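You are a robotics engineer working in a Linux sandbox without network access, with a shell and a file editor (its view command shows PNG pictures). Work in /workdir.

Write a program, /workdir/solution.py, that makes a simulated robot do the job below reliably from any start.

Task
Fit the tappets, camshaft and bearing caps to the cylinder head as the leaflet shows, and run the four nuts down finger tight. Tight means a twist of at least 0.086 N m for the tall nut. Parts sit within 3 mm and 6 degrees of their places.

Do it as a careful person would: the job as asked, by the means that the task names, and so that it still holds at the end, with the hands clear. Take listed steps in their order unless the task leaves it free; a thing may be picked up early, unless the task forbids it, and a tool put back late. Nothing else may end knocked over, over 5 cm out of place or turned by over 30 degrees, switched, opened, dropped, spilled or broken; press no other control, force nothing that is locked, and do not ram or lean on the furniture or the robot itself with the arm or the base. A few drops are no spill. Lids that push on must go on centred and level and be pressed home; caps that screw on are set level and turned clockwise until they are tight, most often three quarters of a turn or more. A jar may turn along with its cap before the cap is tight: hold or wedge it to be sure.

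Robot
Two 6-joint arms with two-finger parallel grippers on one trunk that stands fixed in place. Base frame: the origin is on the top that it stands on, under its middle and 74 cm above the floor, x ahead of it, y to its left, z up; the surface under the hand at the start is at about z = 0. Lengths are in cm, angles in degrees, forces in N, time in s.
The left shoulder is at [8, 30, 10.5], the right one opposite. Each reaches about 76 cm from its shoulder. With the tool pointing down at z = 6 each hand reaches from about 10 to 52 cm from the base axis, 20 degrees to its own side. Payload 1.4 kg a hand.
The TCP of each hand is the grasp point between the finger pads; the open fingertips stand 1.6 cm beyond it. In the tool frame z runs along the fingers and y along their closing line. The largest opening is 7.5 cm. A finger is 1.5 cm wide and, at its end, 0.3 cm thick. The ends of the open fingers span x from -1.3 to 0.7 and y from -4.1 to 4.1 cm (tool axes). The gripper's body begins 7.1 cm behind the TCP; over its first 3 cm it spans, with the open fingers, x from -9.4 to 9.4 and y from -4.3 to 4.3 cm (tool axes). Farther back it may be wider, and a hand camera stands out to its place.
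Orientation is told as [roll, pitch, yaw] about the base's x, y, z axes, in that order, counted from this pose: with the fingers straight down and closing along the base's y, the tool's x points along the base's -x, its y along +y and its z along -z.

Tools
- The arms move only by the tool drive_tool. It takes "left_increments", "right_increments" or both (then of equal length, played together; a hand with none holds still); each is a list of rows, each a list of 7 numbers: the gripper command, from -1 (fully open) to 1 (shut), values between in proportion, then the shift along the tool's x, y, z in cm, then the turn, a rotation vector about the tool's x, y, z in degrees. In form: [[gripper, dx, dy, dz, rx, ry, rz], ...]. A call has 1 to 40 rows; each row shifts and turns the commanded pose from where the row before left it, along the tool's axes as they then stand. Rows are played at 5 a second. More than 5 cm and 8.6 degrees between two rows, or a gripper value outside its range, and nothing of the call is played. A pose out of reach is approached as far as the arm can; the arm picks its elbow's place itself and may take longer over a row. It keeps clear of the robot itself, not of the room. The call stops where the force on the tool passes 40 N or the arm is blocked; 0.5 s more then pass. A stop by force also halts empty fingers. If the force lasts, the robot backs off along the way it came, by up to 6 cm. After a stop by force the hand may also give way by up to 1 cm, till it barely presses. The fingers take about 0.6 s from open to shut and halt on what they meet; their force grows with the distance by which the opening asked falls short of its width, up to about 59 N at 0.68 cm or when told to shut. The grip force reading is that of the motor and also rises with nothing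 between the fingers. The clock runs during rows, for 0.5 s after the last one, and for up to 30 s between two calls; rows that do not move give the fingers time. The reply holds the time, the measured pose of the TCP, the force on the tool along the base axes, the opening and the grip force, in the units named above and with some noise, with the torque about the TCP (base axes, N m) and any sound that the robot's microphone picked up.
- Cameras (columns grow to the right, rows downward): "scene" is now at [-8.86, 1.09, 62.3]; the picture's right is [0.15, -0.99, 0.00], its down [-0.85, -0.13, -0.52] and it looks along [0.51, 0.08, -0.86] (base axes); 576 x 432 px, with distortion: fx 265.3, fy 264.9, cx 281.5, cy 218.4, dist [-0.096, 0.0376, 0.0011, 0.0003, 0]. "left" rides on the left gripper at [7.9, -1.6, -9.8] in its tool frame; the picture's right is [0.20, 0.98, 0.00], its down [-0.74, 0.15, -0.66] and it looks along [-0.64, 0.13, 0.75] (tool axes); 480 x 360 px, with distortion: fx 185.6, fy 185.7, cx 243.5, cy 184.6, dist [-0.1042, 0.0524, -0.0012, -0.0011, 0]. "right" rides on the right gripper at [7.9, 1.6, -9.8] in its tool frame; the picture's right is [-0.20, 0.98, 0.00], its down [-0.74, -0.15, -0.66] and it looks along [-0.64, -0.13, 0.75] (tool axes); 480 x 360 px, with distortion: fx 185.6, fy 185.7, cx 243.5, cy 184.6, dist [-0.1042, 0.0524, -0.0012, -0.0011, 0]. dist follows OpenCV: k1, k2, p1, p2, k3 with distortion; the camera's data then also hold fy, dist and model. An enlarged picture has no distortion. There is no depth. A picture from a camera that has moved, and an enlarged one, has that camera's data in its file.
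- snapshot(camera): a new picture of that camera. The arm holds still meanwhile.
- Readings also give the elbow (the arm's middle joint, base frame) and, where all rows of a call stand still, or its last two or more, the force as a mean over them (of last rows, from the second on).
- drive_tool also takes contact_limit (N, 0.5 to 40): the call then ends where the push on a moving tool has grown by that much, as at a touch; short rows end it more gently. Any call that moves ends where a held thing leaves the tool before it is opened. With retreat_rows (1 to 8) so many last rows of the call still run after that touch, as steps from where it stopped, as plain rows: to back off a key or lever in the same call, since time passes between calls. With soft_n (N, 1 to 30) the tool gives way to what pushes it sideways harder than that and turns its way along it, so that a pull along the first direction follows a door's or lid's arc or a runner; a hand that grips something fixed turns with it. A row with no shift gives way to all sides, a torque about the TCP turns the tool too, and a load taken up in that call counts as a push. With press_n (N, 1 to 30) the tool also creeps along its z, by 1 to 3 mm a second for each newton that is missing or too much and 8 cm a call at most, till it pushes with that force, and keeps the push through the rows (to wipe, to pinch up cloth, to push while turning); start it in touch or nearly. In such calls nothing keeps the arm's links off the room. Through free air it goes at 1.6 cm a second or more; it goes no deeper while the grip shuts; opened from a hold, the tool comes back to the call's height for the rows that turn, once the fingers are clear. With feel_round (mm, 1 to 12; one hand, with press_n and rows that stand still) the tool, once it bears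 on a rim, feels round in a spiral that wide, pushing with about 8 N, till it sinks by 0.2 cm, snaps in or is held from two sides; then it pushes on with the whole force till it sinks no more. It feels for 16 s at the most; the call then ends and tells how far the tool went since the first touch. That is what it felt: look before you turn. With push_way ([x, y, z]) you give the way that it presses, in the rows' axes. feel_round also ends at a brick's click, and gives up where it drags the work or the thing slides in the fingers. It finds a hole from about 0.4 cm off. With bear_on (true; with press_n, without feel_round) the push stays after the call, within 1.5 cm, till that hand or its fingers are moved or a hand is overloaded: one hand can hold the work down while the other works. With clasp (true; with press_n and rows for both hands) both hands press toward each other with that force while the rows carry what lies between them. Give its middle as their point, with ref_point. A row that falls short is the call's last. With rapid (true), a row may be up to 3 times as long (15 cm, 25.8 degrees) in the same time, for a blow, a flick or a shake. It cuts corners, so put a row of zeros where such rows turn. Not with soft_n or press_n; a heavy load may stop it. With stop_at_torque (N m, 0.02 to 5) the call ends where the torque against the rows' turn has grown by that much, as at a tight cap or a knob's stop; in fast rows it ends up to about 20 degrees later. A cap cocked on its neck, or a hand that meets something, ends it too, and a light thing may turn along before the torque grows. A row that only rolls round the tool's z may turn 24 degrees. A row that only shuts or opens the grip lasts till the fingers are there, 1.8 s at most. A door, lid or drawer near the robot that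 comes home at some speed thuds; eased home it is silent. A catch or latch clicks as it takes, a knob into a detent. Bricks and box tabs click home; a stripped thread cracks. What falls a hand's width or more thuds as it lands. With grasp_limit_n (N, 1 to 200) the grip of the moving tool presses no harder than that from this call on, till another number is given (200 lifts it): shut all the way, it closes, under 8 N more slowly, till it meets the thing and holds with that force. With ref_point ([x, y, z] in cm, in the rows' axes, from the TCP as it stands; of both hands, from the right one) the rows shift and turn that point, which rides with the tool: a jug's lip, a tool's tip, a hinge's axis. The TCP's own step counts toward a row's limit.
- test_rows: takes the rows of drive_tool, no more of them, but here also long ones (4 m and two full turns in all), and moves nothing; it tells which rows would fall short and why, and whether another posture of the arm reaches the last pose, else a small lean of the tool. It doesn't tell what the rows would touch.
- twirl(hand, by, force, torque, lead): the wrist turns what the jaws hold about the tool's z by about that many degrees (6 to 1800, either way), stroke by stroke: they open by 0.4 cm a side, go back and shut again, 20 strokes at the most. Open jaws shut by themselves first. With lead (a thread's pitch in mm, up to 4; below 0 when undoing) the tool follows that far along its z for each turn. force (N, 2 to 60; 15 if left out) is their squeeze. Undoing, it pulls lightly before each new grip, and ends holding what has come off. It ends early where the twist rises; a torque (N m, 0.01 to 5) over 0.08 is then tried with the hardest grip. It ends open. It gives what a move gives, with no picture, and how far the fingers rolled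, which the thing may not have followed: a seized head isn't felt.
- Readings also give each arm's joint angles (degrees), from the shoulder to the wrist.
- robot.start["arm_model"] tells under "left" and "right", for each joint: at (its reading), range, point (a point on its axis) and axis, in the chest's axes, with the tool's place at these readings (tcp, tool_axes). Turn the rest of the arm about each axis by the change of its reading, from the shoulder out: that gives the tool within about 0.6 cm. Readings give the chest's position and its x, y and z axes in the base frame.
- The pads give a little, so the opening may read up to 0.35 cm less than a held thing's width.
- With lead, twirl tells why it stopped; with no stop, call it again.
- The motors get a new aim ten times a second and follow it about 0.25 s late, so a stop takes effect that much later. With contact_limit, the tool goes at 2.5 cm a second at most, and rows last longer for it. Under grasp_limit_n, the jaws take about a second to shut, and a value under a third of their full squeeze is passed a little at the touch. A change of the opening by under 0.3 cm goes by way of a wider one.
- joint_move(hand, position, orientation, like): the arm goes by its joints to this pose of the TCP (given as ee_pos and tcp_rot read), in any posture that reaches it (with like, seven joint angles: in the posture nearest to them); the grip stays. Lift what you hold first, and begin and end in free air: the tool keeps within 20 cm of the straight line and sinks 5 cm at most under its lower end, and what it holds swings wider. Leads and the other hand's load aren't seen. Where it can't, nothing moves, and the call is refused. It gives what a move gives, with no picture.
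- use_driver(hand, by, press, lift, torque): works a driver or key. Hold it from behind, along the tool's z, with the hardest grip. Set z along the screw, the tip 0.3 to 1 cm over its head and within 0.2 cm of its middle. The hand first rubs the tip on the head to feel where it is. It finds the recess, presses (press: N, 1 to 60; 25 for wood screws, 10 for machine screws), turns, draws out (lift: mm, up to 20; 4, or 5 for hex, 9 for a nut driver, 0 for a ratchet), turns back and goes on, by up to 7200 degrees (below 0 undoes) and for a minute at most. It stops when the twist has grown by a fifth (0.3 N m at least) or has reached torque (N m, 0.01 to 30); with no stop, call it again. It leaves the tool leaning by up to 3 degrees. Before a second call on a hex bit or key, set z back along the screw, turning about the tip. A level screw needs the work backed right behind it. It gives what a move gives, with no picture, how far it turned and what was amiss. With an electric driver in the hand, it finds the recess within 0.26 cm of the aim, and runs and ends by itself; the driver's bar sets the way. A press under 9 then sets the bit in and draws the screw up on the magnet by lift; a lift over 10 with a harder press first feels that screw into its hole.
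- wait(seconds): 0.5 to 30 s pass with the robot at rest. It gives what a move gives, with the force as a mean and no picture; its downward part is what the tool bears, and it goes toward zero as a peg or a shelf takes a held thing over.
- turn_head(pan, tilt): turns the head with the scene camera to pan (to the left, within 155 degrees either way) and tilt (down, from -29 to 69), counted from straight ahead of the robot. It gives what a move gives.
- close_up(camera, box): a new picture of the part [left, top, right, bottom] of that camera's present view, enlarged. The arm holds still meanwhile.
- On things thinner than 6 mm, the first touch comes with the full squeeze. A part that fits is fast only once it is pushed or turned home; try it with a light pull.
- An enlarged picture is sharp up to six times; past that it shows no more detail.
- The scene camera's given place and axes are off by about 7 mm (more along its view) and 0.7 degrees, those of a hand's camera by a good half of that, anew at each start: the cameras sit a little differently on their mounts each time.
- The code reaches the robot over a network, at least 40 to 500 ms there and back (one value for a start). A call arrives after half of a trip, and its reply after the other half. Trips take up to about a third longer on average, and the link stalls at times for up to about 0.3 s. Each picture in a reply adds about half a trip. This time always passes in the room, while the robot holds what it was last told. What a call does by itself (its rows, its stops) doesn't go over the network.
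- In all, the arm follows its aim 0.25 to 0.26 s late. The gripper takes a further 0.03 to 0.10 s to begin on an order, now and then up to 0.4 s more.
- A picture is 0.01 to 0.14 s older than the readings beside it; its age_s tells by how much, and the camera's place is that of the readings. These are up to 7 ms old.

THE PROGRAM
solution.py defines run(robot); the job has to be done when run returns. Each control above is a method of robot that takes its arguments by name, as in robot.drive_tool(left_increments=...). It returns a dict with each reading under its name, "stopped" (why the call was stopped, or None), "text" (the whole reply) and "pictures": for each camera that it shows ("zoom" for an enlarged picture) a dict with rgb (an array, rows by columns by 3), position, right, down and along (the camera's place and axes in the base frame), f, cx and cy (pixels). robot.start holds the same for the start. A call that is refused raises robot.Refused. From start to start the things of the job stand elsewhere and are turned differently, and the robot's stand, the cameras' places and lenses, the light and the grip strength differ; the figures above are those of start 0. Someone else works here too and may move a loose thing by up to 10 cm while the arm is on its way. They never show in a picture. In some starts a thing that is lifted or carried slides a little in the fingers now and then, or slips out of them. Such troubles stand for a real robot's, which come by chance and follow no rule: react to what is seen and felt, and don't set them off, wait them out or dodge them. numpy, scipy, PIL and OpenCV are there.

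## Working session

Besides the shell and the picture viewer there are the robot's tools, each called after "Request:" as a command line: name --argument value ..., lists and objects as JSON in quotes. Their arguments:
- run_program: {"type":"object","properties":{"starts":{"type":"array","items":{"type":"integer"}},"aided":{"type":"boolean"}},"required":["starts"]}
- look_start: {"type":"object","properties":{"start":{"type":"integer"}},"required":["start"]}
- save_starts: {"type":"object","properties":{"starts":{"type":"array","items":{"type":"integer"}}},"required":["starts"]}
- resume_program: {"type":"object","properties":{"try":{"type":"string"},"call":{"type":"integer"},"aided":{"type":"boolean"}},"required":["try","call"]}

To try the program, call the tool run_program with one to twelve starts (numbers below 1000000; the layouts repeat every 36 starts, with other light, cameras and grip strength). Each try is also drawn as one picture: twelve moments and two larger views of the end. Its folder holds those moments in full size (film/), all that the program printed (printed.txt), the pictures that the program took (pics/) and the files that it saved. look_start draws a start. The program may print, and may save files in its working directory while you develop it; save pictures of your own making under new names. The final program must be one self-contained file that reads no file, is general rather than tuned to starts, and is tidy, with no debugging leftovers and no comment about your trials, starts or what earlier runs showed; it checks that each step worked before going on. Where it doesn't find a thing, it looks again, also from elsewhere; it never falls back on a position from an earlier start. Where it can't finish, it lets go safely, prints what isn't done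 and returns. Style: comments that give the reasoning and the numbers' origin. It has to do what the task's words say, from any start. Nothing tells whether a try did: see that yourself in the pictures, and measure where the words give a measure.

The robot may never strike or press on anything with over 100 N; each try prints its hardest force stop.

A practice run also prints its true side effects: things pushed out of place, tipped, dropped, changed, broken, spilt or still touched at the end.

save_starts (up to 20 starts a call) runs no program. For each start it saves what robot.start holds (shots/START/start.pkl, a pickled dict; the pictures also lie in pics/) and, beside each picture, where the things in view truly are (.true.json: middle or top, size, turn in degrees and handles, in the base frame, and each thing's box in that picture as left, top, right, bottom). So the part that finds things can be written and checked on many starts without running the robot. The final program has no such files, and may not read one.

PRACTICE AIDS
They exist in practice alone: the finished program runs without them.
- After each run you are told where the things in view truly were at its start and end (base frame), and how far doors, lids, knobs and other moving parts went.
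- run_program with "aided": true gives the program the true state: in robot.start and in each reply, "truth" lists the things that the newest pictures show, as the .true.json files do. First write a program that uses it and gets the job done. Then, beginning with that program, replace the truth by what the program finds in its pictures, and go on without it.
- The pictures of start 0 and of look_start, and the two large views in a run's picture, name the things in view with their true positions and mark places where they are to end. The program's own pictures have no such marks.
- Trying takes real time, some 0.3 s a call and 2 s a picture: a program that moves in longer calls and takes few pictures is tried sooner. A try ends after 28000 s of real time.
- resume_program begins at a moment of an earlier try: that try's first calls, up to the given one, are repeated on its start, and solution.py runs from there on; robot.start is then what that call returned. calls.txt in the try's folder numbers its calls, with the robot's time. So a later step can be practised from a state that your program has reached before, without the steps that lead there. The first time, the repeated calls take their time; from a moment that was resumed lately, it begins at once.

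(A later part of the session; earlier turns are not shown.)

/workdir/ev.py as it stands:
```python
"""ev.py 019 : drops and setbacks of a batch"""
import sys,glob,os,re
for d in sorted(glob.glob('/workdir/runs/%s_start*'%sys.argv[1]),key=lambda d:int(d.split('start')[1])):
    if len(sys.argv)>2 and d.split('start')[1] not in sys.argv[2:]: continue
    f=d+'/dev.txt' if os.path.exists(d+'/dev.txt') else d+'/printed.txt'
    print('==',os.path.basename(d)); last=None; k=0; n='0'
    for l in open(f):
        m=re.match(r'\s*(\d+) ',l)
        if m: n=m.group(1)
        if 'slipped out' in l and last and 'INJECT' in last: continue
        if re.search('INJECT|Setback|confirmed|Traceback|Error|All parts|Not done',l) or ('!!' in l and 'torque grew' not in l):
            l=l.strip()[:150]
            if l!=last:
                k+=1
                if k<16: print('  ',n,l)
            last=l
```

Request:
run_program --starts '[11,17,0,14,1,4,6,9]' --aided true

```text
start 11: the program ran to its end; ended at 708 s after 1075 calls; force stops 0; side effects: none; picture: runs/023_start11/film.png
truly, at the start (base frame, cm): small black tappet middle [36.3, -43.3, 1.3], turned 159.0 degrees; large bright tappet middle [25.0, -33.3, 1.3], turned -160.0 degrees; large bright tappet middle [35.1, 29.0, 1.3], turned -26.0 degrees; bearing cap middle [26.0, 21.6, 0.9], turned 104.0 degrees; bearing cap middle [41.7, -20.3, 0.9], turned -7.0 degrees; camshaft middle [43.6, 16.0, 2.0], turned 95.0 degrees; tall nut middle [3.6, 17.3, 0.7], turned -171.0 degrees; tall nut middle [43.6, -9.2, 0.7], turned 70.0 degrees; tall nut middle [16.0, -8.7, 0.7], turned 15.0 degrees; leaflet middle [61.9, 3.0, 13.3], turned -89.0 degrees
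truly, at the end (base frame, cm): small black tappet middle [26.0, -9.3, 7.3], turned -126.0 degrees; large bright tappet middle [26.0, -2.1, 7.3], turned -70.0 degrees; large bright tappet middle [26.0, 2.7, 7.3], turned 25.0 degrees; small black tappet middle [26.0, 9.9, 7.3], turned -146.0 degrees; bearing cap middle [25.9, 6.3, 10.9], turned 90.0 degrees; bearing cap middle [26.0, -5.7, 10.9], turned -90.0 degrees; camshaft middle [26.0, 1.7, 10.0], turned -90.0 degrees; tall nut middle [23.2, 6.3, 13.3], turned -149.0 degrees; tall nut middle [23.2, -5.7, 13.3], turned -29.0 degrees; tall nut middle [28.8, -5.7, 13.3], turned -30.0 degrees; tall nut middle [28.8, 6.3, 13.3], turned 90.0 degrees
All parts are fitted and the four nuts are tight.
real 1028 cpu 91

start 17: the program ran to its end; ended at 3248 s after 6163 calls; force stops 0; side effects: none; picture: runs/023_start17/film.png
truly, at the start (base frame, cm): large bright tappet middle [55.1, -28.3, 1.3], turned -79.0 degrees; large bright tappet middle [14.7, 9.3, 1.3], turned 20.0 degrees; small black tappet middle [-4.4, -12.7, 1.3], turned 97.0 degrees; bearing cap middle [29.8, 12.6, 0.9], turned 161.0 degrees; bearing cap middle [54.9, -19.3, 0.9], turned -134.0 degrees; camshaft middle [17.8, -22.4, 2.0], turned 123.0 degrees; tall nut middle [22.4, 7.0, 0.7], turned -169.0 degrees; tall nut middle [18.4, 5.4, 0.7], turned -133.0 degrees; tall nut middle [30.1, -35.7, 0.7], turned -65.0 degrees; tall nut middle [54.4, -49.3, 0.7], turned 34.0 degrees; leaflet middle [61.7, -2.0, 13.3], turned -44.0 degrees
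truly, at the end (base frame, cm): small black tappet middle [39.1, -23.5, 7.3], turned -144.0 degrees; large bright tappet middle [30.6, -15.1, 7.3], turned -48.0 degrees; large bright tappet middle [34.1, -18.5, 7.3], turned -62.0 degrees; small black tappet middle [25.5, -10.0, 7.3], turned 52.0 degrees; bearing cap middle [29.9, 12.6, 0.9], turned 164.0 degrees; bearing cap middle [54.9, -19.3, 0.9], turned -134.0 degrees; camshaft middle [9.5, -20.3, 2.0], turned 119.0 degrees; tall nut middle [22.4, 7.0, 0.7], turned -169.0 degrees; tall nut middle [18.4, 5.4, 0.7], turned -133.0 degrees; tall nut middle [30.1, -35.7, 0.7], turned -65.0 degrees; tall nut middle [54.4, -49.3, 0.7], turned 34.0 degrees
Not done: the camshaft is not fitted; the cap at -6.0 cm is not fitted; the cap at 6.0 cm is not fitted; the nut at -2.8, -6.0 cm is not fitted; the nut at -2.8, 6.0 cm is not fitted; the nut at 2.8, 
real 6124 cpu 1322

start 0: the program ran to its end; ended at 830 s after 609 calls; force stops 0; side effects: none; picture: runs/023_start0/film.png
truly, at the start (base frame, cm): small black tappet middle [30.5, -31.6, 1.3], turned 115.0 degrees; large bright tappet middle [40.4, -19.7, 1.3], turned 8.0 degrees; small black tappet middle [45.5, 30.3, 1.3], turned -165.0 degrees; bearing cap middle [16.4, 13.5, 0.9], turned 9.0 degrees; bearing cap middle [44.7, -34.1, 0.9], turned -100.0 degrees; camshaft middle [44.0, 5.7, 3.7], turned -90.0 degrees; tall nut middle [33.2, 26.0, 0.7], turned 112.0 degrees; tall nut middle [21.5, 31.1, 0.7], turned -91.0 degrees; tall nut middle [37.2, -14.6, 0.7], turned -3.0 degrees; tall nut middle [17.3, -1.7, 0.7], turned 81.0 degrees; leaflet middle [61.8, 1.2, 13.3], turned -87.0 degrees
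truly, at the end (base frame, cm): small black tappet middle [31.0, -4.3, 7.3], turned 161.0 degrees; large bright tappet middle [31.0, 7.7, 7.3], turned -90.0 degrees; large bright tappet middle [31.0, 2.9, 7.3], turned -108.0 degrees; small black tappet middle [31.0, 14.9, 7.3], turned -16.0 degrees; bearing cap middle [31.0, 11.3, 10.9], turned 90.0 degrees; bearing cap middle [31.0, -0.7, 10.9], turned -90.0 degrees; camshaft middle [31.0, 6.7, 10.0], turned -90.0 degrees; tall nut middle [33.8, 11.3, 13.3], turned 150.0 degrees; tall nut middle [28.2, 11.3, 13.3], turned 150.0 degrees; tall nut middle [28.2, -0.7, 13.3], turned 30.0 degrees; tall nut middle [33.8, -0.7, 13.3], turned 90.0 degrees
All parts are fitted and the four nuts are tight.
real 953 cpu 97

start 14: the program ran to its end; ended at 1148 s after 2206 calls; force stops 0; side effects: none; picture: runs/023_start14/film.png
truly, at the start (base frame, cm): small black tappet middle [17.3, -49.1, 1.3], turned 6.0 degrees; large bright tappet middle [32.9, -52.7, 1.3], turned -14.0 degrees; large bright tappet middle [28.2, 26.1, 1.3], turned 57.0 degrees; small black tappet middle [0.5, 14.4, 1.3], turned -112.0 degrees; bearing cap middle [25.6, 15.0, 0.9], turned 114.0 degrees; bearing cap middle [25.1, -38.0, 0.9], turned -58.0 degrees; camshaft middle [34.0, -14.3, 3.7], turned -90.0 degrees; tall nut middle [40.0, 7.0, 0.7], turned 58.0 degrees; tall nut middle [32.4, 2.9, 0.7], turned 64.0 degrees; tall nut middle [6.8, -12.3, 0.7], turned -83.0 degrees; tall nut middle [37.5, -39.1, 0.7], turned 135.0 degrees; leaflet middle [55.9, -15.4, 13.3], turned -93.0 degrees
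truly, at the end (base frame, cm): 
The hands could not be drawn back: the cap is the other way up.
Not done: the cap at 6.0 cm is not fitted; the nut at -2.8, -6.0 cm is not fitted; the nut at -2.8, 6.0 cm is not fitted; the nut at 2.8, -6.0 cm is not fitted; the nut at 2.8, 6.0 cm is not fitted.
real 1849 cpu 381

start 1: the program ran to its end; ended at 1138 s after 738 calls; force stops 0; side effects: vg cap1 was dropped, not set down; vg camshaft was dropped, not set down; vg tappet1 was dropped, not set down; picture: runs/023_start1/film.png
truly, at the start (base frame, cm): small black tappet middle [51.3, -20.8, 1.3], turned 50.0 degrees; large bright tappet middle [43.7, -16.5, 1.3], turned -149.0 degrees; small black tappet middle [44.3, 27.4, 1.3], turned -135.0 degrees; bearing cap middle [39.9, 39.3, 0.9], turned -166.0 degrees; bearing cap middle [13.8, -11.6, 0.9], turned 13.0 degrees; camshaft middle [44.0, 0.7, 3.7], turned -90.0 degrees; tall nut middle [32.0, 31.9, 0.7], turned -92.0 degrees; tall nut middle [15.6, 22.6, 0.7], turned 96.0 degrees; tall nut middle [19.4, -9.1, 0.7], turned 158.0 degrees; tall nut middle [14.3, -20.1, 0.7], turned 30.0 degrees; leaflet middle [63.3, 4.2, 13.3], turned -93.0 degrees
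truly, at the end (base frame, cm): small black tappet middle [31.0, -9.3, 7.3], turned 96.0 degrees; large bright tappet middle [31.0, -2.1, 7.3], turned -137.0 degrees; large bright tappet middle [31.0, 2.7, 7.3], turned -12.0 degrees; small black tappet middle [31.0, 9.9, 7.3], turned -165.0 degrees; bearing cap middle [31.0, 40.0, 0.9], turned 120.0 degrees; bearing cap middle [30.9, -5.7, 10.9], turned 90.0 degrees; camshaft middle [31.0, 1.6, 10.0], turned -90.0 degrees; tall nut middle [32.0, 31.9, 0.7], turned -92.0 degrees; tall nut middle [15.6, 22.6, 0.7], turned 96.0 degrees; tall nut middle [19.4, -9.1, 0.7], turned 158.0 degrees; tall nut middle [14.3, -20.1, 0.7], turned 30.0 degrees
Not done: the cap at 6.0 cm is not fitted; the nut at -2.8, -6.0 cm is not fitted; the nut at -2.8, 6.0 cm is not fitted; the nut at 2.8, -6.0 cm is not fitted; the nut at 2.8, 6.0 cm is not fitted.
real 1227 cpu 178

start 4: the program ran to its end; ended at 1228 s after 803 calls; force stops 1, the hardest at 40 N; side effects: none; picture: runs/023_start4/film.png
truly, at the start (base frame, cm): small black tappet middle [42.9, -31.5, 1.3], turned -99.0 degrees; large bright tappet middle [35.8, -23.5, 1.3], turned 160.0 degrees; large bright tappet middle [31.0, 26.4, 1.3], turned -44.0 degrees; small black tappet middle [13.7, -3.6, 1.3], turned 134.0 degrees; bearing cap middle [32.8, 17.3, 0.9], turned -113.0 degrees; bearing cap middle [40.1, -44.4, 0.9], turned -74.0 degrees; camshaft middle [44.0, -4.3, 3.7], turned -90.0 degrees; tall nut middle [33.6, 35.0, 0.7], turned -103.0 degrees; tall nut middle [12.9, 13.4, 0.7], turned -84.0 degrees; tall nut middle [29.4, -32.0, 0.7], turned -99.0 degrees; tall nut middle [26.4, -26.3, 0.7], turned 120.0 degrees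; leaflet middle [62.8, -8.9, 13.3], turned -83.0 degrees
truly, at the end (base frame, cm): small black tappet middle [31.0, 4.9, 7.3], turned -55.0 degrees; large bright tappet middle [31.0, -7.1, 7.3], turned -153.0 degrees; large bright tappet middle [31.0, -2.3, 7.3], turned -82.0 degrees; small black tappet middle [31.0, -14.3, 7.3], turned -28.0 degrees; bearing cap middle [30.9, 1.3, 10.9], turned -90.0 degrees; bearing cap middle [31.0, -10.7, 10.9], turned -90.0 degrees; camshaft middle [31.0, -3.4, 10.0], turned -90.0 degrees; tall nut middle [28.2, 1.3, 13.3], turned -150.0 degrees; tall nut middle [28.2, -10.7, 13.3], turned -90.0 degrees; tall nut middle [33.8, 1.3, 13.3], turned -30.0 degrees; tall nut middle [33.8, -10.7, 13.3], turned -150.0 degrees
All parts are fitted and the four nuts are tight.
real 1390 cpu 201

start 6: the program ran to its end; ended at 926 s after 657 calls; force stops 0; side effects: none; picture: runs/023_start6/film.png
truly, at the start (base frame, cm): small black tappet middle [50.0, -2.0, 1.3], turned 177.0 degrees; large bright tappet middle [38.5, -14.4, 1.3], turned -159.0 degrees; large bright tappet middle [36.4, 48.2, 1.3], turned -160.0 degrees; small black tappet middle [27.9, 37.6, 1.3], turned 171.0 degrees; bearing cap middle [37.9, 35.6, 0.9], turned -164.0 degrees; bearing cap middle [12.1, 14.2, 0.9], turned -105.0 degrees; camshaft middle [44.0, 10.7, 3.7], turned -90.0 degrees; tall nut middle [21.4, 15.5, 0.7], turned 29.0 degrees; tall nut middle [29.3, 31.1, 0.7], turned -117.0 degrees; tall nut middle [59.0, -11.0, 0.7], turned 43.0 degrees; tall nut middle [24.9, -22.3, 0.7], turned -171.0 degrees; leaflet middle [65.1, 19.7, 13.3], turned -89.0 degrees
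truly, at the end (base frame, cm): small black tappet middle [31.0, 19.9, 7.3], turned -168.0 degrees; large bright tappet middle [31.0, 12.7, 7.3], turned -129.0 degrees; large bright tappet middle [31.0, 7.9, 7.3], turned 113.0 degrees; small black tappet middle [31.0, 0.7, 7.3], turned 3.0 degrees; bearing cap middle [31.1, 16.3, 10.9], turned -89.0 degrees; bearing cap middle [31.1, 4.3, 10.9], turned 90.0 degrees; camshaft middle [31.0, 11.7, 10.0], turned -90.0 degrees; tall nut middle [33.8, 16.3, 13.3], turned 30.0 degrees; tall nut middle [28.2, 16.3, 13.3], turned -90.0 degrees; tall nut middle [33.8, 4.3, 13.3], turned 89.0 degrees; tall nut middle [28.2, 4.3, 13.3], turned -90.0 degrees; leaflet middle [65.4, 19.6, 13.3], turned -89.0 degrees
All parts are fitted and the four nuts are tight.
real 1068 cpu 93

start 9: the program ran to its end; ended at 1939 s after 1414 calls; force stops 0; side effects: none; picture: runs/023_start9/film.png
truly, at the start (base frame, cm): small black tappet middle [31.4, -27.2, 1.3], turned -60.0 degrees; large bright tappet middle [39.0, -25.4, 1.3], turned -49.0 degrees; large bright tappet middle [54.0, 32.7, 1.3], turned -159.0 degrees; small black tappet middle [3.5, 11.1, 1.3], turned 136.0 degrees; bearing cap middle [26.9, 30.8, 0.9], turned -5.0 degrees; bearing cap middle [12.5, -13.0, 0.9], turned 130.0 degrees; camshaft middle [39.0, 0.7, 3.7], turned -90.0 degrees; tall nut middle [14.4, 12.2, 0.7], turned -68.0 degrees; tall nut middle [26.7, 23.0, 0.7], turned -17.0 degrees; tall nut middle [46.3, -18.9, 0.7], turned 148.0 degrees; tall nut middle [21.5, -32.5, 0.7], turned 54.0 degrees; leaflet middle [60.1, -6.7, 13.3], turned -93.0 degrees
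truly, at the end (base frame, cm): large bright tappet middle [26.0, -2.1, 7.3], turned 13.0 degrees; large bright tappet middle [26.0, 2.7, 7.3], turned 164.0 degrees; small black tappet middle [26.0, 9.9, 7.3], turned 166.0 degrees; bearing cap middle [26.0, 6.3, 10.9], turned 90.0 degrees; bearing cap middle [25.5, -7.4, 11.6], turned 115.0 degrees; camshaft middle [26.0, 1.6, 10.0], turned -90.0 degrees; tall nut middle [14.4, 12.2, 0.7], turned -68.0 degrees; tall nut middle [26.7, 23.0, 0.7], turned -17.0 degrees; tall nut middle [46.3, -18.9, 0.7], turned 148.0 degrees; tall nut middle [21.5, -32.5, 0.7], turned 54.0 degrees
Not done: the cap at -6.0 cm is not fitted; the nut at -2.8, -6.0 cm is not fitted; the nut at -2.8, 6.0 cm is not fitted; the nut at 2.8, -6.0 cm is not fitted; the nut at 2.8, 6.0 cm is not fitted.
real 2250 cpu 454
```

```bash
cd /workdir && python3 ev.py 023; grep -l "Traceback" runs/023_*/dev.txt
```

```text
== 023_start0
   84 Setback: a large tappet is not where it should be.
   112 INJECT drop large tappet at [39.49 -2.99 15.55] row 5.0 of 11.2
   247 INJECT drop small tappet at [ 40.74  25.10  10.35] row 1.6 of 7.6
   515 INJECT drop nut at [ 35.30  13.89  16.20] row 7.4 of 10.9
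   572 572 !! ['heard: thud']
   572 INJECT drop nut at [ 36.47  13.07  16.03] row 7.1 of 10.6
   607 All parts are fitted and the four nuts are tight.
== 023_start1
   90 INJECT drop large tappet at [36.44 -2.34 19.66] row 5.8 of 12.2
   184 Setback: the large tappet is the other way up.
   356 356 !! ['heard: thud']
   356 INJECT drop small tappet at [31.99 -9.86 11.97] row 6.1 of 7.5
   385 385 t586 confirmed [ 42.17 -11.25   1.32] 24.93 [('small b', [42.3, -11.2, 1.6], 81.0, 26)]
   426 INJECT drop camshaft at [ 34.94   0.42  20.27] row 4.3 of 7.5
   455 455 t696 confirmed [46.46 -1.59  3.44] 135.11 [('camshaf', [46.8, -1.2, 3.7], -116.0, 134)]
   521 521 !! ['heard: thud']
   521 INJECT drop cap at [24.05 -6.30 16.51] row 7.7 of 13.2
   582 582 !! ['heard: thud']
   582 INJECT drop cap at [ 36.63  21.72  14.61] row 5.7 of 12.3
   600 Setback: the cap is the other way up.
   629 Setback: a cap is not where it should be.
   644 Setback: the cap is the other way up.
   690 Setback: a cap is not where it should be.
== 023_start4
   117 117 !! ['heard: thud']
   117 INJECT drop large tappet at [ 36.87   1.41  14.78] row 7.4 of 13.1
   195 Setback: a large tappet is not where it should be.
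   221 221 t338 confirmed [ 38.91   6.12   1.29] 88.60 [('large b', [39.0, 6.0, 1.4], -142.0, 88)]
   317 INJECT drop small tappet at [ 25.99   5.97  14.55] row 4.5 of 7.6
   363 363 !! ['stops so far: 1, the hardest at 40 N', 'stopped in row 1 (left hand): the force on the tool passed its limit at 40 N (the readings are from a
   363 Setback: the hand does not get to the small tappet.
   364 364 !! ['stops so far: 1, the hardest at 40 N']
   365 365 !! ['stops so far: 1, the hardest at 40 N']
   367 367 !! ['stops so far: 1, the hardest at 40 N']
   370 370 !! ['stops so far: 1, the hardest at 40 N']
   372 372 !! ['stops so far: 1, the hardest at 40 N']
   374 374 !! ['stops so far: 1, the hardest at 40 N']
   376 376 !! ['stops so far: 1, the hardest at 40 N']
   377 377 !! ['stops so far: 1, the hardest at 40 N']
== 023_start6
   94 94 !! ['heard: thud']
   94 INJECT drop large tappet at [ 42.66  27.35  15.62] row 7.2 of 15.1
   124 124 t174 confirmed [ 52.52  31.40   0.99] 0.43 [('large b', [52.6, 31.3, 1.3], 167.0, 0)]
   196 INJECT drop small tappet at [ 31.02  20.83  11.58] row 7.1 of 8.3
   366 INJECT drop cap at [ 32.74   4.22  16.94] row 7.1 of 7.6
   403 Setback: a cap is not where it should be.
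   424 424 t618 confirmed [ 42.59 -19.77   0.78] 89.60 [('bearing', [42.7, -19.8, 1.1], -98.0, 90)]
   655 All parts are fitted and the four nuts are tight.
== 023_start9
   117 117 !! ['heard: thud']
   117 INJECT drop large tappet at [ 37.74   5.46  17.14] row 10.0 of 15.1
   144 Setback: the hand does not get to the large tappet.
   291 INJECT drop camshaft at [ 30.44   1.10  19.11] row 3.4 of 6.5
   318 318 t420 confirmed [ 34.67   0.04   1.91] 160.49 [('camshaf', [34.7, 0.5, 2.1], -95.0, 160)]
   408 INJECT drop cap at [23.35 -5.75 16.78] row 6.3 of 6.8
   567 Setback: a cap is not to be found.
   640 Setback: no hand can stand the cap up.
   705 Setback: a cap is not where it should be.
   901 Setback: a cap is not to be found.
   994 Setback: no hand can stand the cap up.
   1115 Setback: a cap is not to be found.
   1236 Setback: no hand can bring the cap.
   1346 Setback: a cap is not where it should be.
   1414 Setback: no hand can stand the cap up.
== 023_start11
   116 116 !! ['heard: thud']
   116 INJECT drop large tappet at [ 28.57   0.15  14.10] row 10.3 of 13.2
   713 INJECT drop nut at [38.77 -6.32 11.86] row 4.5 of 10.6
   901 INJECT drop nut at [18.25 -6.21 12.13] row 1.4 of 5.1
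   1073 All parts are fitted and the four nuts are tight.
== 023_start14
   445 INJECT drop small tappet at [ 33.08 -37.94  10.13] row 5.7 of 21.9
   937 INJECT drop small tappet at [16.17 -2.96 13.74] row 6.9 of 9.7
   963 Setback: the hand does not get to the small tappet.
   1733 Setback: no room for the hand at the small tappet.
   1870 INJECT drop cap at [19.14 -5.02 17.67] row 6.4 of 8.6
   1906 Setback: a cap is not where it should be.
   2048 2048 t976 confirmed [ 34.82  13.46   0.28] 177.45 [('bearing', [34.9, 13.3, 0.9], 67.0, 180)]
   2054 Setback: the cap is the other way up.
   2086 Setback: a cap is not where it should be.
   2148 2148 t1076 confirmed [ 38.12  27.68   0.81] 178.35 [('bearing', [38.3, 27.6, 0.9], 103.0, 180)]
   2163 Setback: the cap is the other way up.
   2191 Setback: the cap has shifted too far in the fingers.
   2198 Not done: the cap at 6.0 cm is not fitted; the nut at -2.8, -6.0 cm is not fitted; the nut at -2.8, 6.0 cm is not fitted; the nut at 2.8, -6.0 cm is n
== 023_start17
   108 INJECT drop large tappet at [ 25.67   2.66  11.54] row 3.3 of 13.1
   301 INJECT drop small tappet at [ 38.36 -23.88  12.06] row 7.8 of 8.3
   326 Setback: a small tappet is not where it should be.
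   351 351 t437 confirmed [ 40.21 -24.49   8.61] 0.81 [('small b', [40.2, -24.4, 8.7], -143.0, 0)]
   389 INJECT drop camshaft at [ 25.91 -17.47  20.20] row 6.8 of 26.4
   424 Setback: no hand can bring the camshaft.
   1144 1144 t822 confirmed [  9.31 -20.26   1.98] 43.00 [('camshaf', [9.5, -20.3, 2.0], 119.0, 45)]
   1162 Setback: no hand can bring the camshaft.
   1820 1820 t1146 confirmed [  9.37 -20.19   2.06] 44.78 [('camshaf', [9.5, -20.3, 2.0], 119.0, 45)]
   1839 Setback: no hand can bring the camshaft.
   2399 2399 t1442 confirmed [  9.30 -20.27   1.99] 44.59 [('camshaf', [9.5, -20.3, 2.0], 119.0, 45)]
   2419 Setback: no hand can bring the camshaft.
   3036 3036 t1751 confirmed [  9.24 -20.20   1.97] 44.28 [('camshaf', [9.5, -20.3, 2.0], 119.0, 45)]
   3038 Setback: no hand can bring the camshaft.
   3570 3570 t2000 confirmed [  9.29 -20.18   2.01] 47.40 [('camshaf', [9.5, -20.3, 2.0], 119.0, 45)]
```

```bash
cd /workdir && awk '/^ *582 /{f=1} f' runs/023_start1/dev.txt | cut -c1-230 | head -150
```

```text
   582 !! ['heard: thud']
   INJECT drop cap at [ 36.63  21.72  14.61] row 5.7 of 12.3
Setback: a part slipped out of the fingers.
583 t891 TROUBLE at ['step', 'fit_next', 'bring', 'insert', 'travel'] [('left', array([ 36.64,  21.71,  14.62])), ('right', array([ 26.11, -37.07,  16.47]))] 
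     592 scene sees cap rank 0 merit 0.69 covered 1.00 0.72 186 
     592 scene sees nut rank 0 merit 0.20 covered 0.27 0.24 94 
     592 scene sees cap rank 1 merit 0.37 covered 1.00 0.39 186 
     592 scene sees cap rank 2 merit 0.78 covered 1.00 0.82 202 
     593 scene sees nut rank 0 merit 0.89 covered 1.00 0.96 94 
     594 scene sees nut rank 0 merit 0.91 covered 1.00 0.99 94 
     595 scene sees nut rank 0 merit 0.88 covered 1.00 0.95 94 
     596 scene sees nut rank 0 merit 0.90 covered 1.00 0.97 94 
596 t902 survey: missing [] head [ 30.98   0.24] 0.08 cpu 132.64 
      cap [ 37.92  19.75   0.83] yaw 69 tilt 180 (array([-0.08, -0.05, -0.07]), 69.0, 180)
      nut [ 15.50  22.52   0.73] yaw 96 tilt 0 (array([-0.10, -0.08,  0.03]), 96.0, 0)
      nut [ 31.87  31.83   0.71] yaw 148 tilt 0 (array([-0.13, -0.07,  0.01]), -92.0, 0)
      nut [ 14.30 -20.19   0.73] yaw 91 tilt 0 (array([ 0.00, -0.09,  0.03]), 30.0, 0)
      nut [19.30 -9.15  0.74] yaw 98 tilt 0 (array([-0.10, -0.05,  0.04]), 158.0, 0)
596 t902 move cap left 7.79 [ 37.92  19.75   1.73] [ 27.50  38.69   1.83] lean 180.00 [-18.00  33.00  84.00  65.00  88.00  -1.00] [ 61.00   6.00 149.00  13.00 148.00 -23.00] 
     600 left sees cap  0.83 202 [ 0.05  0.08  0.24] [-0.60 -0.27  0.19]
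     600 left sees cap flipped -0.02 0.86 186 
Setback: the cap is the other way up.
600 t913 TROUBLE at ['step', 'fit_next', 'bring', 'pick', 'locate', 'sight'] [('left', array([ 39.52,  19.07,   6.68])), ('right', array([ 26.11, -37.07,  16.47]))] 
603 t920 move cap left 5.24 [37.93 19.86 -0.37] the cap at 6.0 cm lean 15.00 [-17.00  10.00 118.00  39.00  89.00   0.00] [-46.00  10.00  94.00  68.00  78.00 -49.00] 
     607 left sees cap  0.84 146 [-0.14  0.07  0.02] [ 0.13 -0.49  0.22]
     607 left sees cap flipped -0.02 0.88 152 
Setback: the cap is the other way up.
607 t924 TROUBLE at ['step', 'fit_next', 'bring', 'pick', 'locate', 'sight'] [('left', array([ 35.14,  20.96,   5.61])), ('right', array([ 26.11, -37.07,  16.47]))] 
610 t931 move cap left 9.80 [ 38.00  19.72   1.46] [ 37.43  36.84   1.83] lean 165.00 [-18.00  19.00 105.00  44.00  89.00  -1.00] [-15.00  28.00 114.00  34.00  26.00  -5.00] 
     614 left sees cap  0.85 152 [ 0.04 -0.01  0.01] [ 0.13 -0.21  0.03]
     614 left sees cap flipped 0.04 0.83 146 
   615 stage err [ 0.04  0.07  0.07] [-0.00  0.08  0.04] F [ 2.00 -1.00  2.00] op 3.81 0.0
     616 left sees cap  0.85 202 [-0.01 -0.01  0.00] [ 0.01  0.11  0.03]
     616 left sees cap flipped 0.07 0.82 186 
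   617 stage err [-0.06  0.08  0.09] [-0.04 -0.03 -0.09] F [ 1.00  2.00  2.00] op 3.81 0.1
   618 shut err [-0.07  0.07  0.05] [-0.01 -0.14 -0.09] F [ 0.00 -1.00  3.00] op 2.11 50.9
   619 lifted  F [-0.00  0.00 -3.00] op 2.11 51.2
     620 left sees cap held 0.80 160 [-0.01  0.03 -0.03] [-0.85  0.20 -0.25]
     620 left sees cap flipped 0.06 0.82 142 
     623 left sees cap held 0.88 160 [ 0.06 -0.02 -0.07] [ 0.58  0.48  0.00]
     623 left sees cap flipped 0.08 0.86 144 
   625 set down err [-0.01 -0.09 -0.04] [ 0.97  0.19 -0.24] F [-0.00 -0.00  1.00] op 2.11 50.7
     629 left sees cap  0.39 199 [ 0.56  0.08  0.38] [-0.36  2.05  0.15]
     629 left sees cap flipped 0.03 0.44 185 
Setback: a cap is not where it should be.
629 t956 TROUBLE at ['step', 'fit_next', 'bring', 'set_down', 'locate'] [('left', array([ 38.38,  34.42,   5.09])), ('right', array([ 26.11, -37.07,  16.47]))] 
     636 scene sees cap rank 0 merit 0.71 covered 1.00 0.74 186 
     636 scene sees nut rank 0 merit 0.21 covered 0.25 0.26 94 
     636 scene sees cap rank 1 merit 0.38 covered 1.00 0.40 186 
     636 scene sees cap rank 2 merit 0.80 covered 1.00 0.83 202 
     637 scene sees nut rank 0 merit 0.90 covered 1.00 0.97 94 
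     638 scene sees nut rank 0 merit 0.91 covered 1.00 0.99 94 
     639 scene sees nut rank 0 merit 0.86 covered 1.00 0.94 94 
     640 scene sees nut rank 0 merit 0.90 covered 1.00 0.97 94 
640 t964 survey: missing [] head [ 30.98   0.24] 0.08 cpu 136.86 
      cap [ 37.32  39.45   0.82] yaw 91 tilt 180 (array([-0.18, -0.05, -0.08]), 91.0, 180)
      nut [ 15.50  22.52   0.73] yaw 97 tilt 0 (array([-0.10, -0.08,  0.03]), 96.0, 0)
      nut [ 31.87  31.83   0.71] yaw 148 tilt 0 (array([-0.13, -0.07,  0.01]), -92.0, 0)
      nut [ 14.30 -20.19   0.73] yaw 91 tilt 0 (array([ 0.00, -0.09,  0.03]), 30.0, 0)
      nut [19.30 -9.15  0.73] yaw 99 tilt 0 (array([-0.10, -0.05,  0.03]), 158.0, 0)
640 t964 move cap left 8.48 [ 37.32  39.45   1.72] [ 33.94  27.00   1.83] lean 158.00 [  16.00   12.00  115.00   35.00   94.00   10.00] [  24.00   22.00  124.00   33.00  152.00    4.00] 
     644 left sees cap  0.81 202 [ 0.01  0.12  0.30] [-0.67  0.00 -0.01]
     644 left sees cap flipped -0.00 0.81 186 
Setback: the cap is the other way up.
644 t976 TROUBLE at ['step', 'fit_next', 'bring', 'pick', 'locate', 'sight'] [('left', array([ 38.52,  39.45,   6.48])), ('right', array([ 26.11, -37.07,  16.47]))] 
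647 t982 move cap left 6.51 [37.32 39.60 -0.40] the cap at 6.0 cm lean 38.00 [ 22.00  -7.00 143.00  11.00 101.00  13.00] [-56.00  -3.00 112.00  50.00  58.00 -53.00] 
     651 left sees cap  0.73 186 [ 0.22 -0.01  0.14] [-0.17 -0.76  0.29]
     651 left sees cap flipped -0.05 0.78 202 
Setback: the cap is the other way up.
651 t986 TROUBLE at ['step', 'fit_next', 'bring', 'pick', 'locate', 'sight'] [('left', array([ 33.78,  39.48,   5.50])), ('right', array([ 26.11, -37.07,  16.47]))] 
654 t992 move cap left 8.79 [ 37.12  39.57   1.53] [ 44.51  43.20   1.83] lean 180.00 [ 13.00  32.00  87.00  64.00  87.00   8.00] [  9.00  14.00 152.00 -44.00  87.00  85.00] 
     658 left sees cap  0.74 202 [-0.07  0.03 -0.01] [-0.28 -0.41  0.40]
     658 left sees cap flipped 0.01 0.79 186 
   659 stage err [-0.01 -0.03  0.11] [ 0.05 -0.09 -0.26] F [ 1.00  0.00  2.00] op 3.81 0.0
     660 left sees cap  0.72 202 [-0.06 -0.02  0.02] [ 0.01 -0.33  0.19]
     660 left sees cap flipped -0.02 0.75 186 
Setback: the cap is the other way up.
660 t998 TROUBLE at ['step', 'fit_next', 'bring', 'pick', 'locate', 'sight'] [('left', array([ 39.01,  39.53,   3.79])), ('right', array([ 26.11, -37.07,  16.47]))] 
664 t1006 move cap left 7.84 [37.26 39.63 -0.32] the cap at 6.0 cm lean 22.00 [  15.00   13.00  116.00   33.00   93.00   11.00] [-43.00  12.00  91.00  62.00  74.00 -45.00] 
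     668 left sees cap  0.80 186 [-0.11 -0.01 -0.11] [-0.09  0.07  0.12]
     668 left sees cap flipped -0.02 0.83 202 
Setback: the cap is the other way up.
668 t1010 TROUBLE at ['step', 'fit_next', 'bring', 'pick', 'locate', 'sight'] [('left', array([ 38.96,  39.43,   5.88])), ('right', array([ 26.11, -37.07,  16.47]))] 
671 t1016 move cap left 10.76 [ 37.37  39.59   1.35] [ 48.76  41.54   1.83] lean 150.00 [ 19.00  -1.00 133.00  22.00  97.00  13.00] [ -7.00  38.00 100.00  22.00  25.00   5.00] 
     675 left sees cap  0.76 202 [ 0.17 -0.09 -0.15] [ 0.24  1.11 -0.50]
     675 left sees cap flipped 0.03 0.74 186 
   676 stage err [-0.20  0.00 -0.06] [ 0.03  0.26 -0.17] F [ 0.00  0.00  2.00] op 3.81 0.0
     677 left sees cap  0.77 202 [ 0.17 -0.01 -0.11] [-0.81  0.43 -0.11]
     677 left sees cap flipped 0.05 0.75 186 
   678 stage err [-0.19 -0.01 -0.03] [ 0.34  0.56 -0.21] F [-1.00  1.00  3.00] op 3.81 0.1
   679 shut err [-0.15 -0.04 -0.03] [ 0.08  0.58  0.06] F [-1.00  1.00  2.00] op 2.13 51.1
   680 lifted  F [ 4.00  2.00 -2.00] op 2.13 51.3
     681 left sees cap held 0.82 123 [-0.35  0.06  0.08] [ 0.75 -0.41 -0.77]
     681 left sees cap flipped 0.03 0.85 105 
     684 left sees cap held 0.84 123 [ 0.01  0.00  0.00] [ 0.90  0.04  0.14]
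     684 left sees cap flipped 0.00 0.87 104 
   686 set down err [-0.16 -0.14 -0.06] [ 1.30  0.06  0.51] F [ 2.00 -1.00  2.00] op 2.13 50.6
     690 left sees cap  0.43 171 [ 0.57 -0.45  0.62] [ 0.08 -0.98  0.60]
     690 left sees cap flipped -0.07 0.51 163 
Setback: a cap is not where it should be.
690 t1041 TROUBLE at ['step', 'fit_next', 'bring', 'set_down', 'locate'] [('left', array([ 44.89,  38.04,   4.25])), ('right', array([ 26.11, -37.07,  16.47]))] 
     698 scene sees cap rank 0 merit 0.68 covered 1.00 0.71 186 
     698 scene sees nut rank 0 merit 0.23 covered 0.30 0.28 94 
     698 scene sees cap rank 1 merit 0.36 covered 0.98 0.38 186 
     698 scene sees cap rank 2 merit 0.75 covered 1.00 0.78 202 
     699 scene sees nut rank 0 merit 0.90 covered 1.00 0.98 94 
     700 scene sees nut rank 0 merit 0.91 covered 1.00 0.99 94 
     701 scene sees nut rank 0 merit 0.86 covered 1.00 0.94 94 
     702 scene sees nut rank 0 merit 0.90 covered 1.00 0.98 94 
     703 scene sees cap rank 0 merit 0.37 covered 0.92 0.39 111 
     703 scene sees cap rank 1 merit 0.36 covered 0.84 0.39 113 
     703 scene sees cap rank 2 merit 0.36 covered 0.92 0.39 121 
705 t1050 patches (array([ 47.88,  43.10,   1.20]), np.float64(22.0), np.float64(9.0)) (array([ 24.62,  48.85,   1.20]), np.float64(2.2), np.float64(2.5)) 
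     706 scene sees cap fallen rank merit 0.79 overlap 1.00 0.82 186 
     706 scene sees cap fallen rank merit 0.52 overlap 0.97 0.54 202 
     706 scene sees cap fallen rank merit 0.88 overlap 1.00 0.91 202 
     706 scene sees cap fallen rank merit 0.88 overlap 1.00 0.91 202 
     706 scene sees cap fallen rank merit 0.79 overlap 1.00 0.82 186 
     706 scene sees cap fallen rank merit 0.88 overlap 1.00 0.91 202 
     706 scene sees cap fallen rank merit 0.88 overlap 1.00 0.91 202 
     707 scene sees cap fallen rank merit 0.39 overlap 1.00 0.40 186 
     707 scene sees cap fallen rank merit 0.43 overlap 0.90 0.45 186 
     707 scene sees cap fallen rank merit 0.40 overlap 1.00 0.42 202 
     707 scene sees cap fallen rank merit 0.50 overlap 0.90 0.54 104 
     707 scene sees cap fallen rank merit 0.66 overlap 0.55 0.76 152 
     707 scene sees cap fallen rank merit 0.00 overlap 0.00 0.63 146 
     707 scene sees cap fallen rank merit 0.00 overlap 0.00 0.55 186 
     708 scene sees cap fallen rank merit 0.17 overlap 1.00 0.17 202 
     709 scene sees cap fallen rank merit 0.43 overlap 1.00 0.44 202 
     713 left sees Head  0.00 0 [ 0.00  0.00  0.00] [ 0.00  0.00 -0.00]
     714 left sees cap confirm 0.87 0.74 159 [ 0.84 -0.09 -0.48] [-1.04  0.45 -0.36]
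     714 left sees cap confirm 0.87 0.74 159 [ 0.84 -0.09 -0.48] [-1.03  0.48 -0.36]
     714 left sees cap confirm 0.87 0.75 159 [ 0.84 -0.09 -0.48] [   0.70    1.62  179.63]
     714 left sees cap confirm 0.87 0.75 159 [ 0.84 -0.09 -0.48] [-1.03  0.48 -0.36]
     714 left sees cap confirm 0.78 0.74 139 [ 0.67 -0.08  0.97] [175.20  -0.59  -1.35]
     714 left sees cap confirm 0.78 0.74 139 [ 0.67 -0.08  0.97] [  -0.60 -178.97    7.49]
714 t1097 confirmed [ 47.88  43.43   0.54] 179.37 [('bearing', [48.2, 43.3, 0.9], 104.0, 180)]
716 t1104 survey: missing [] head [ 30.98   0.24] 0.08 cpu 176.28 
      nut [ 15.50  22.52   0.73] yaw 96 tilt 0 (array([-0.10, -0.08,  0.03]), 96.0, 0)
      nut [ 31.87  31.83   0.71] yaw 88 tilt 0 (array([-0.13, -0.07,  0.01]), -92.0, 0)
      nut [ 14.30 -20.19   0.73] yaw 90 tilt 0 (array([ 0.00, -0.09,  0.03]), 30.0, 0)
      nut [19.30 -9.15  0.74] yaw 99 tilt 0 (array([-0.10, -0.05,  0.04]), 158.0, 0)
      cap [ 47.88  43.43   0.54] yaw 104 tilt 179 (array([-0.32,  0.13, -0.36]), 104.0, 180)
716 t1104 move cap left 9.86 [ 47.89  43.42   1.44] [ 29.98  41.88   1.83] lean 150.00 [17.00 28.00 95.00 30.00 89.00 -2.00] [ 57.00  15.00 135.00  20.00 153.00  -2.00] 
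     720 left sees cap  0.87 202 [-0.08 -0.04  0.10] [-0.40  0.13 -0.17]
     720 left sees cap flipped 0.02 0.85 186 
   721 stage err [-0.17 -0.01  0.10] [ 0.36  0.28 -0.08] F [ 0.00  1.00  2.00] op 3.81 0.0
     722 left sees cap  0.89 202 [ 0.04 -0.09 -0.05] [-0.01  0.23  0.13]
     722 left sees cap flipped 0.05 0.86 186 
   723 stage err [-0.19  0.06  0.05] [ 0.02  0.46 -0.14] F [-1.00  1.00  3.00] op 3.81 0.0
```

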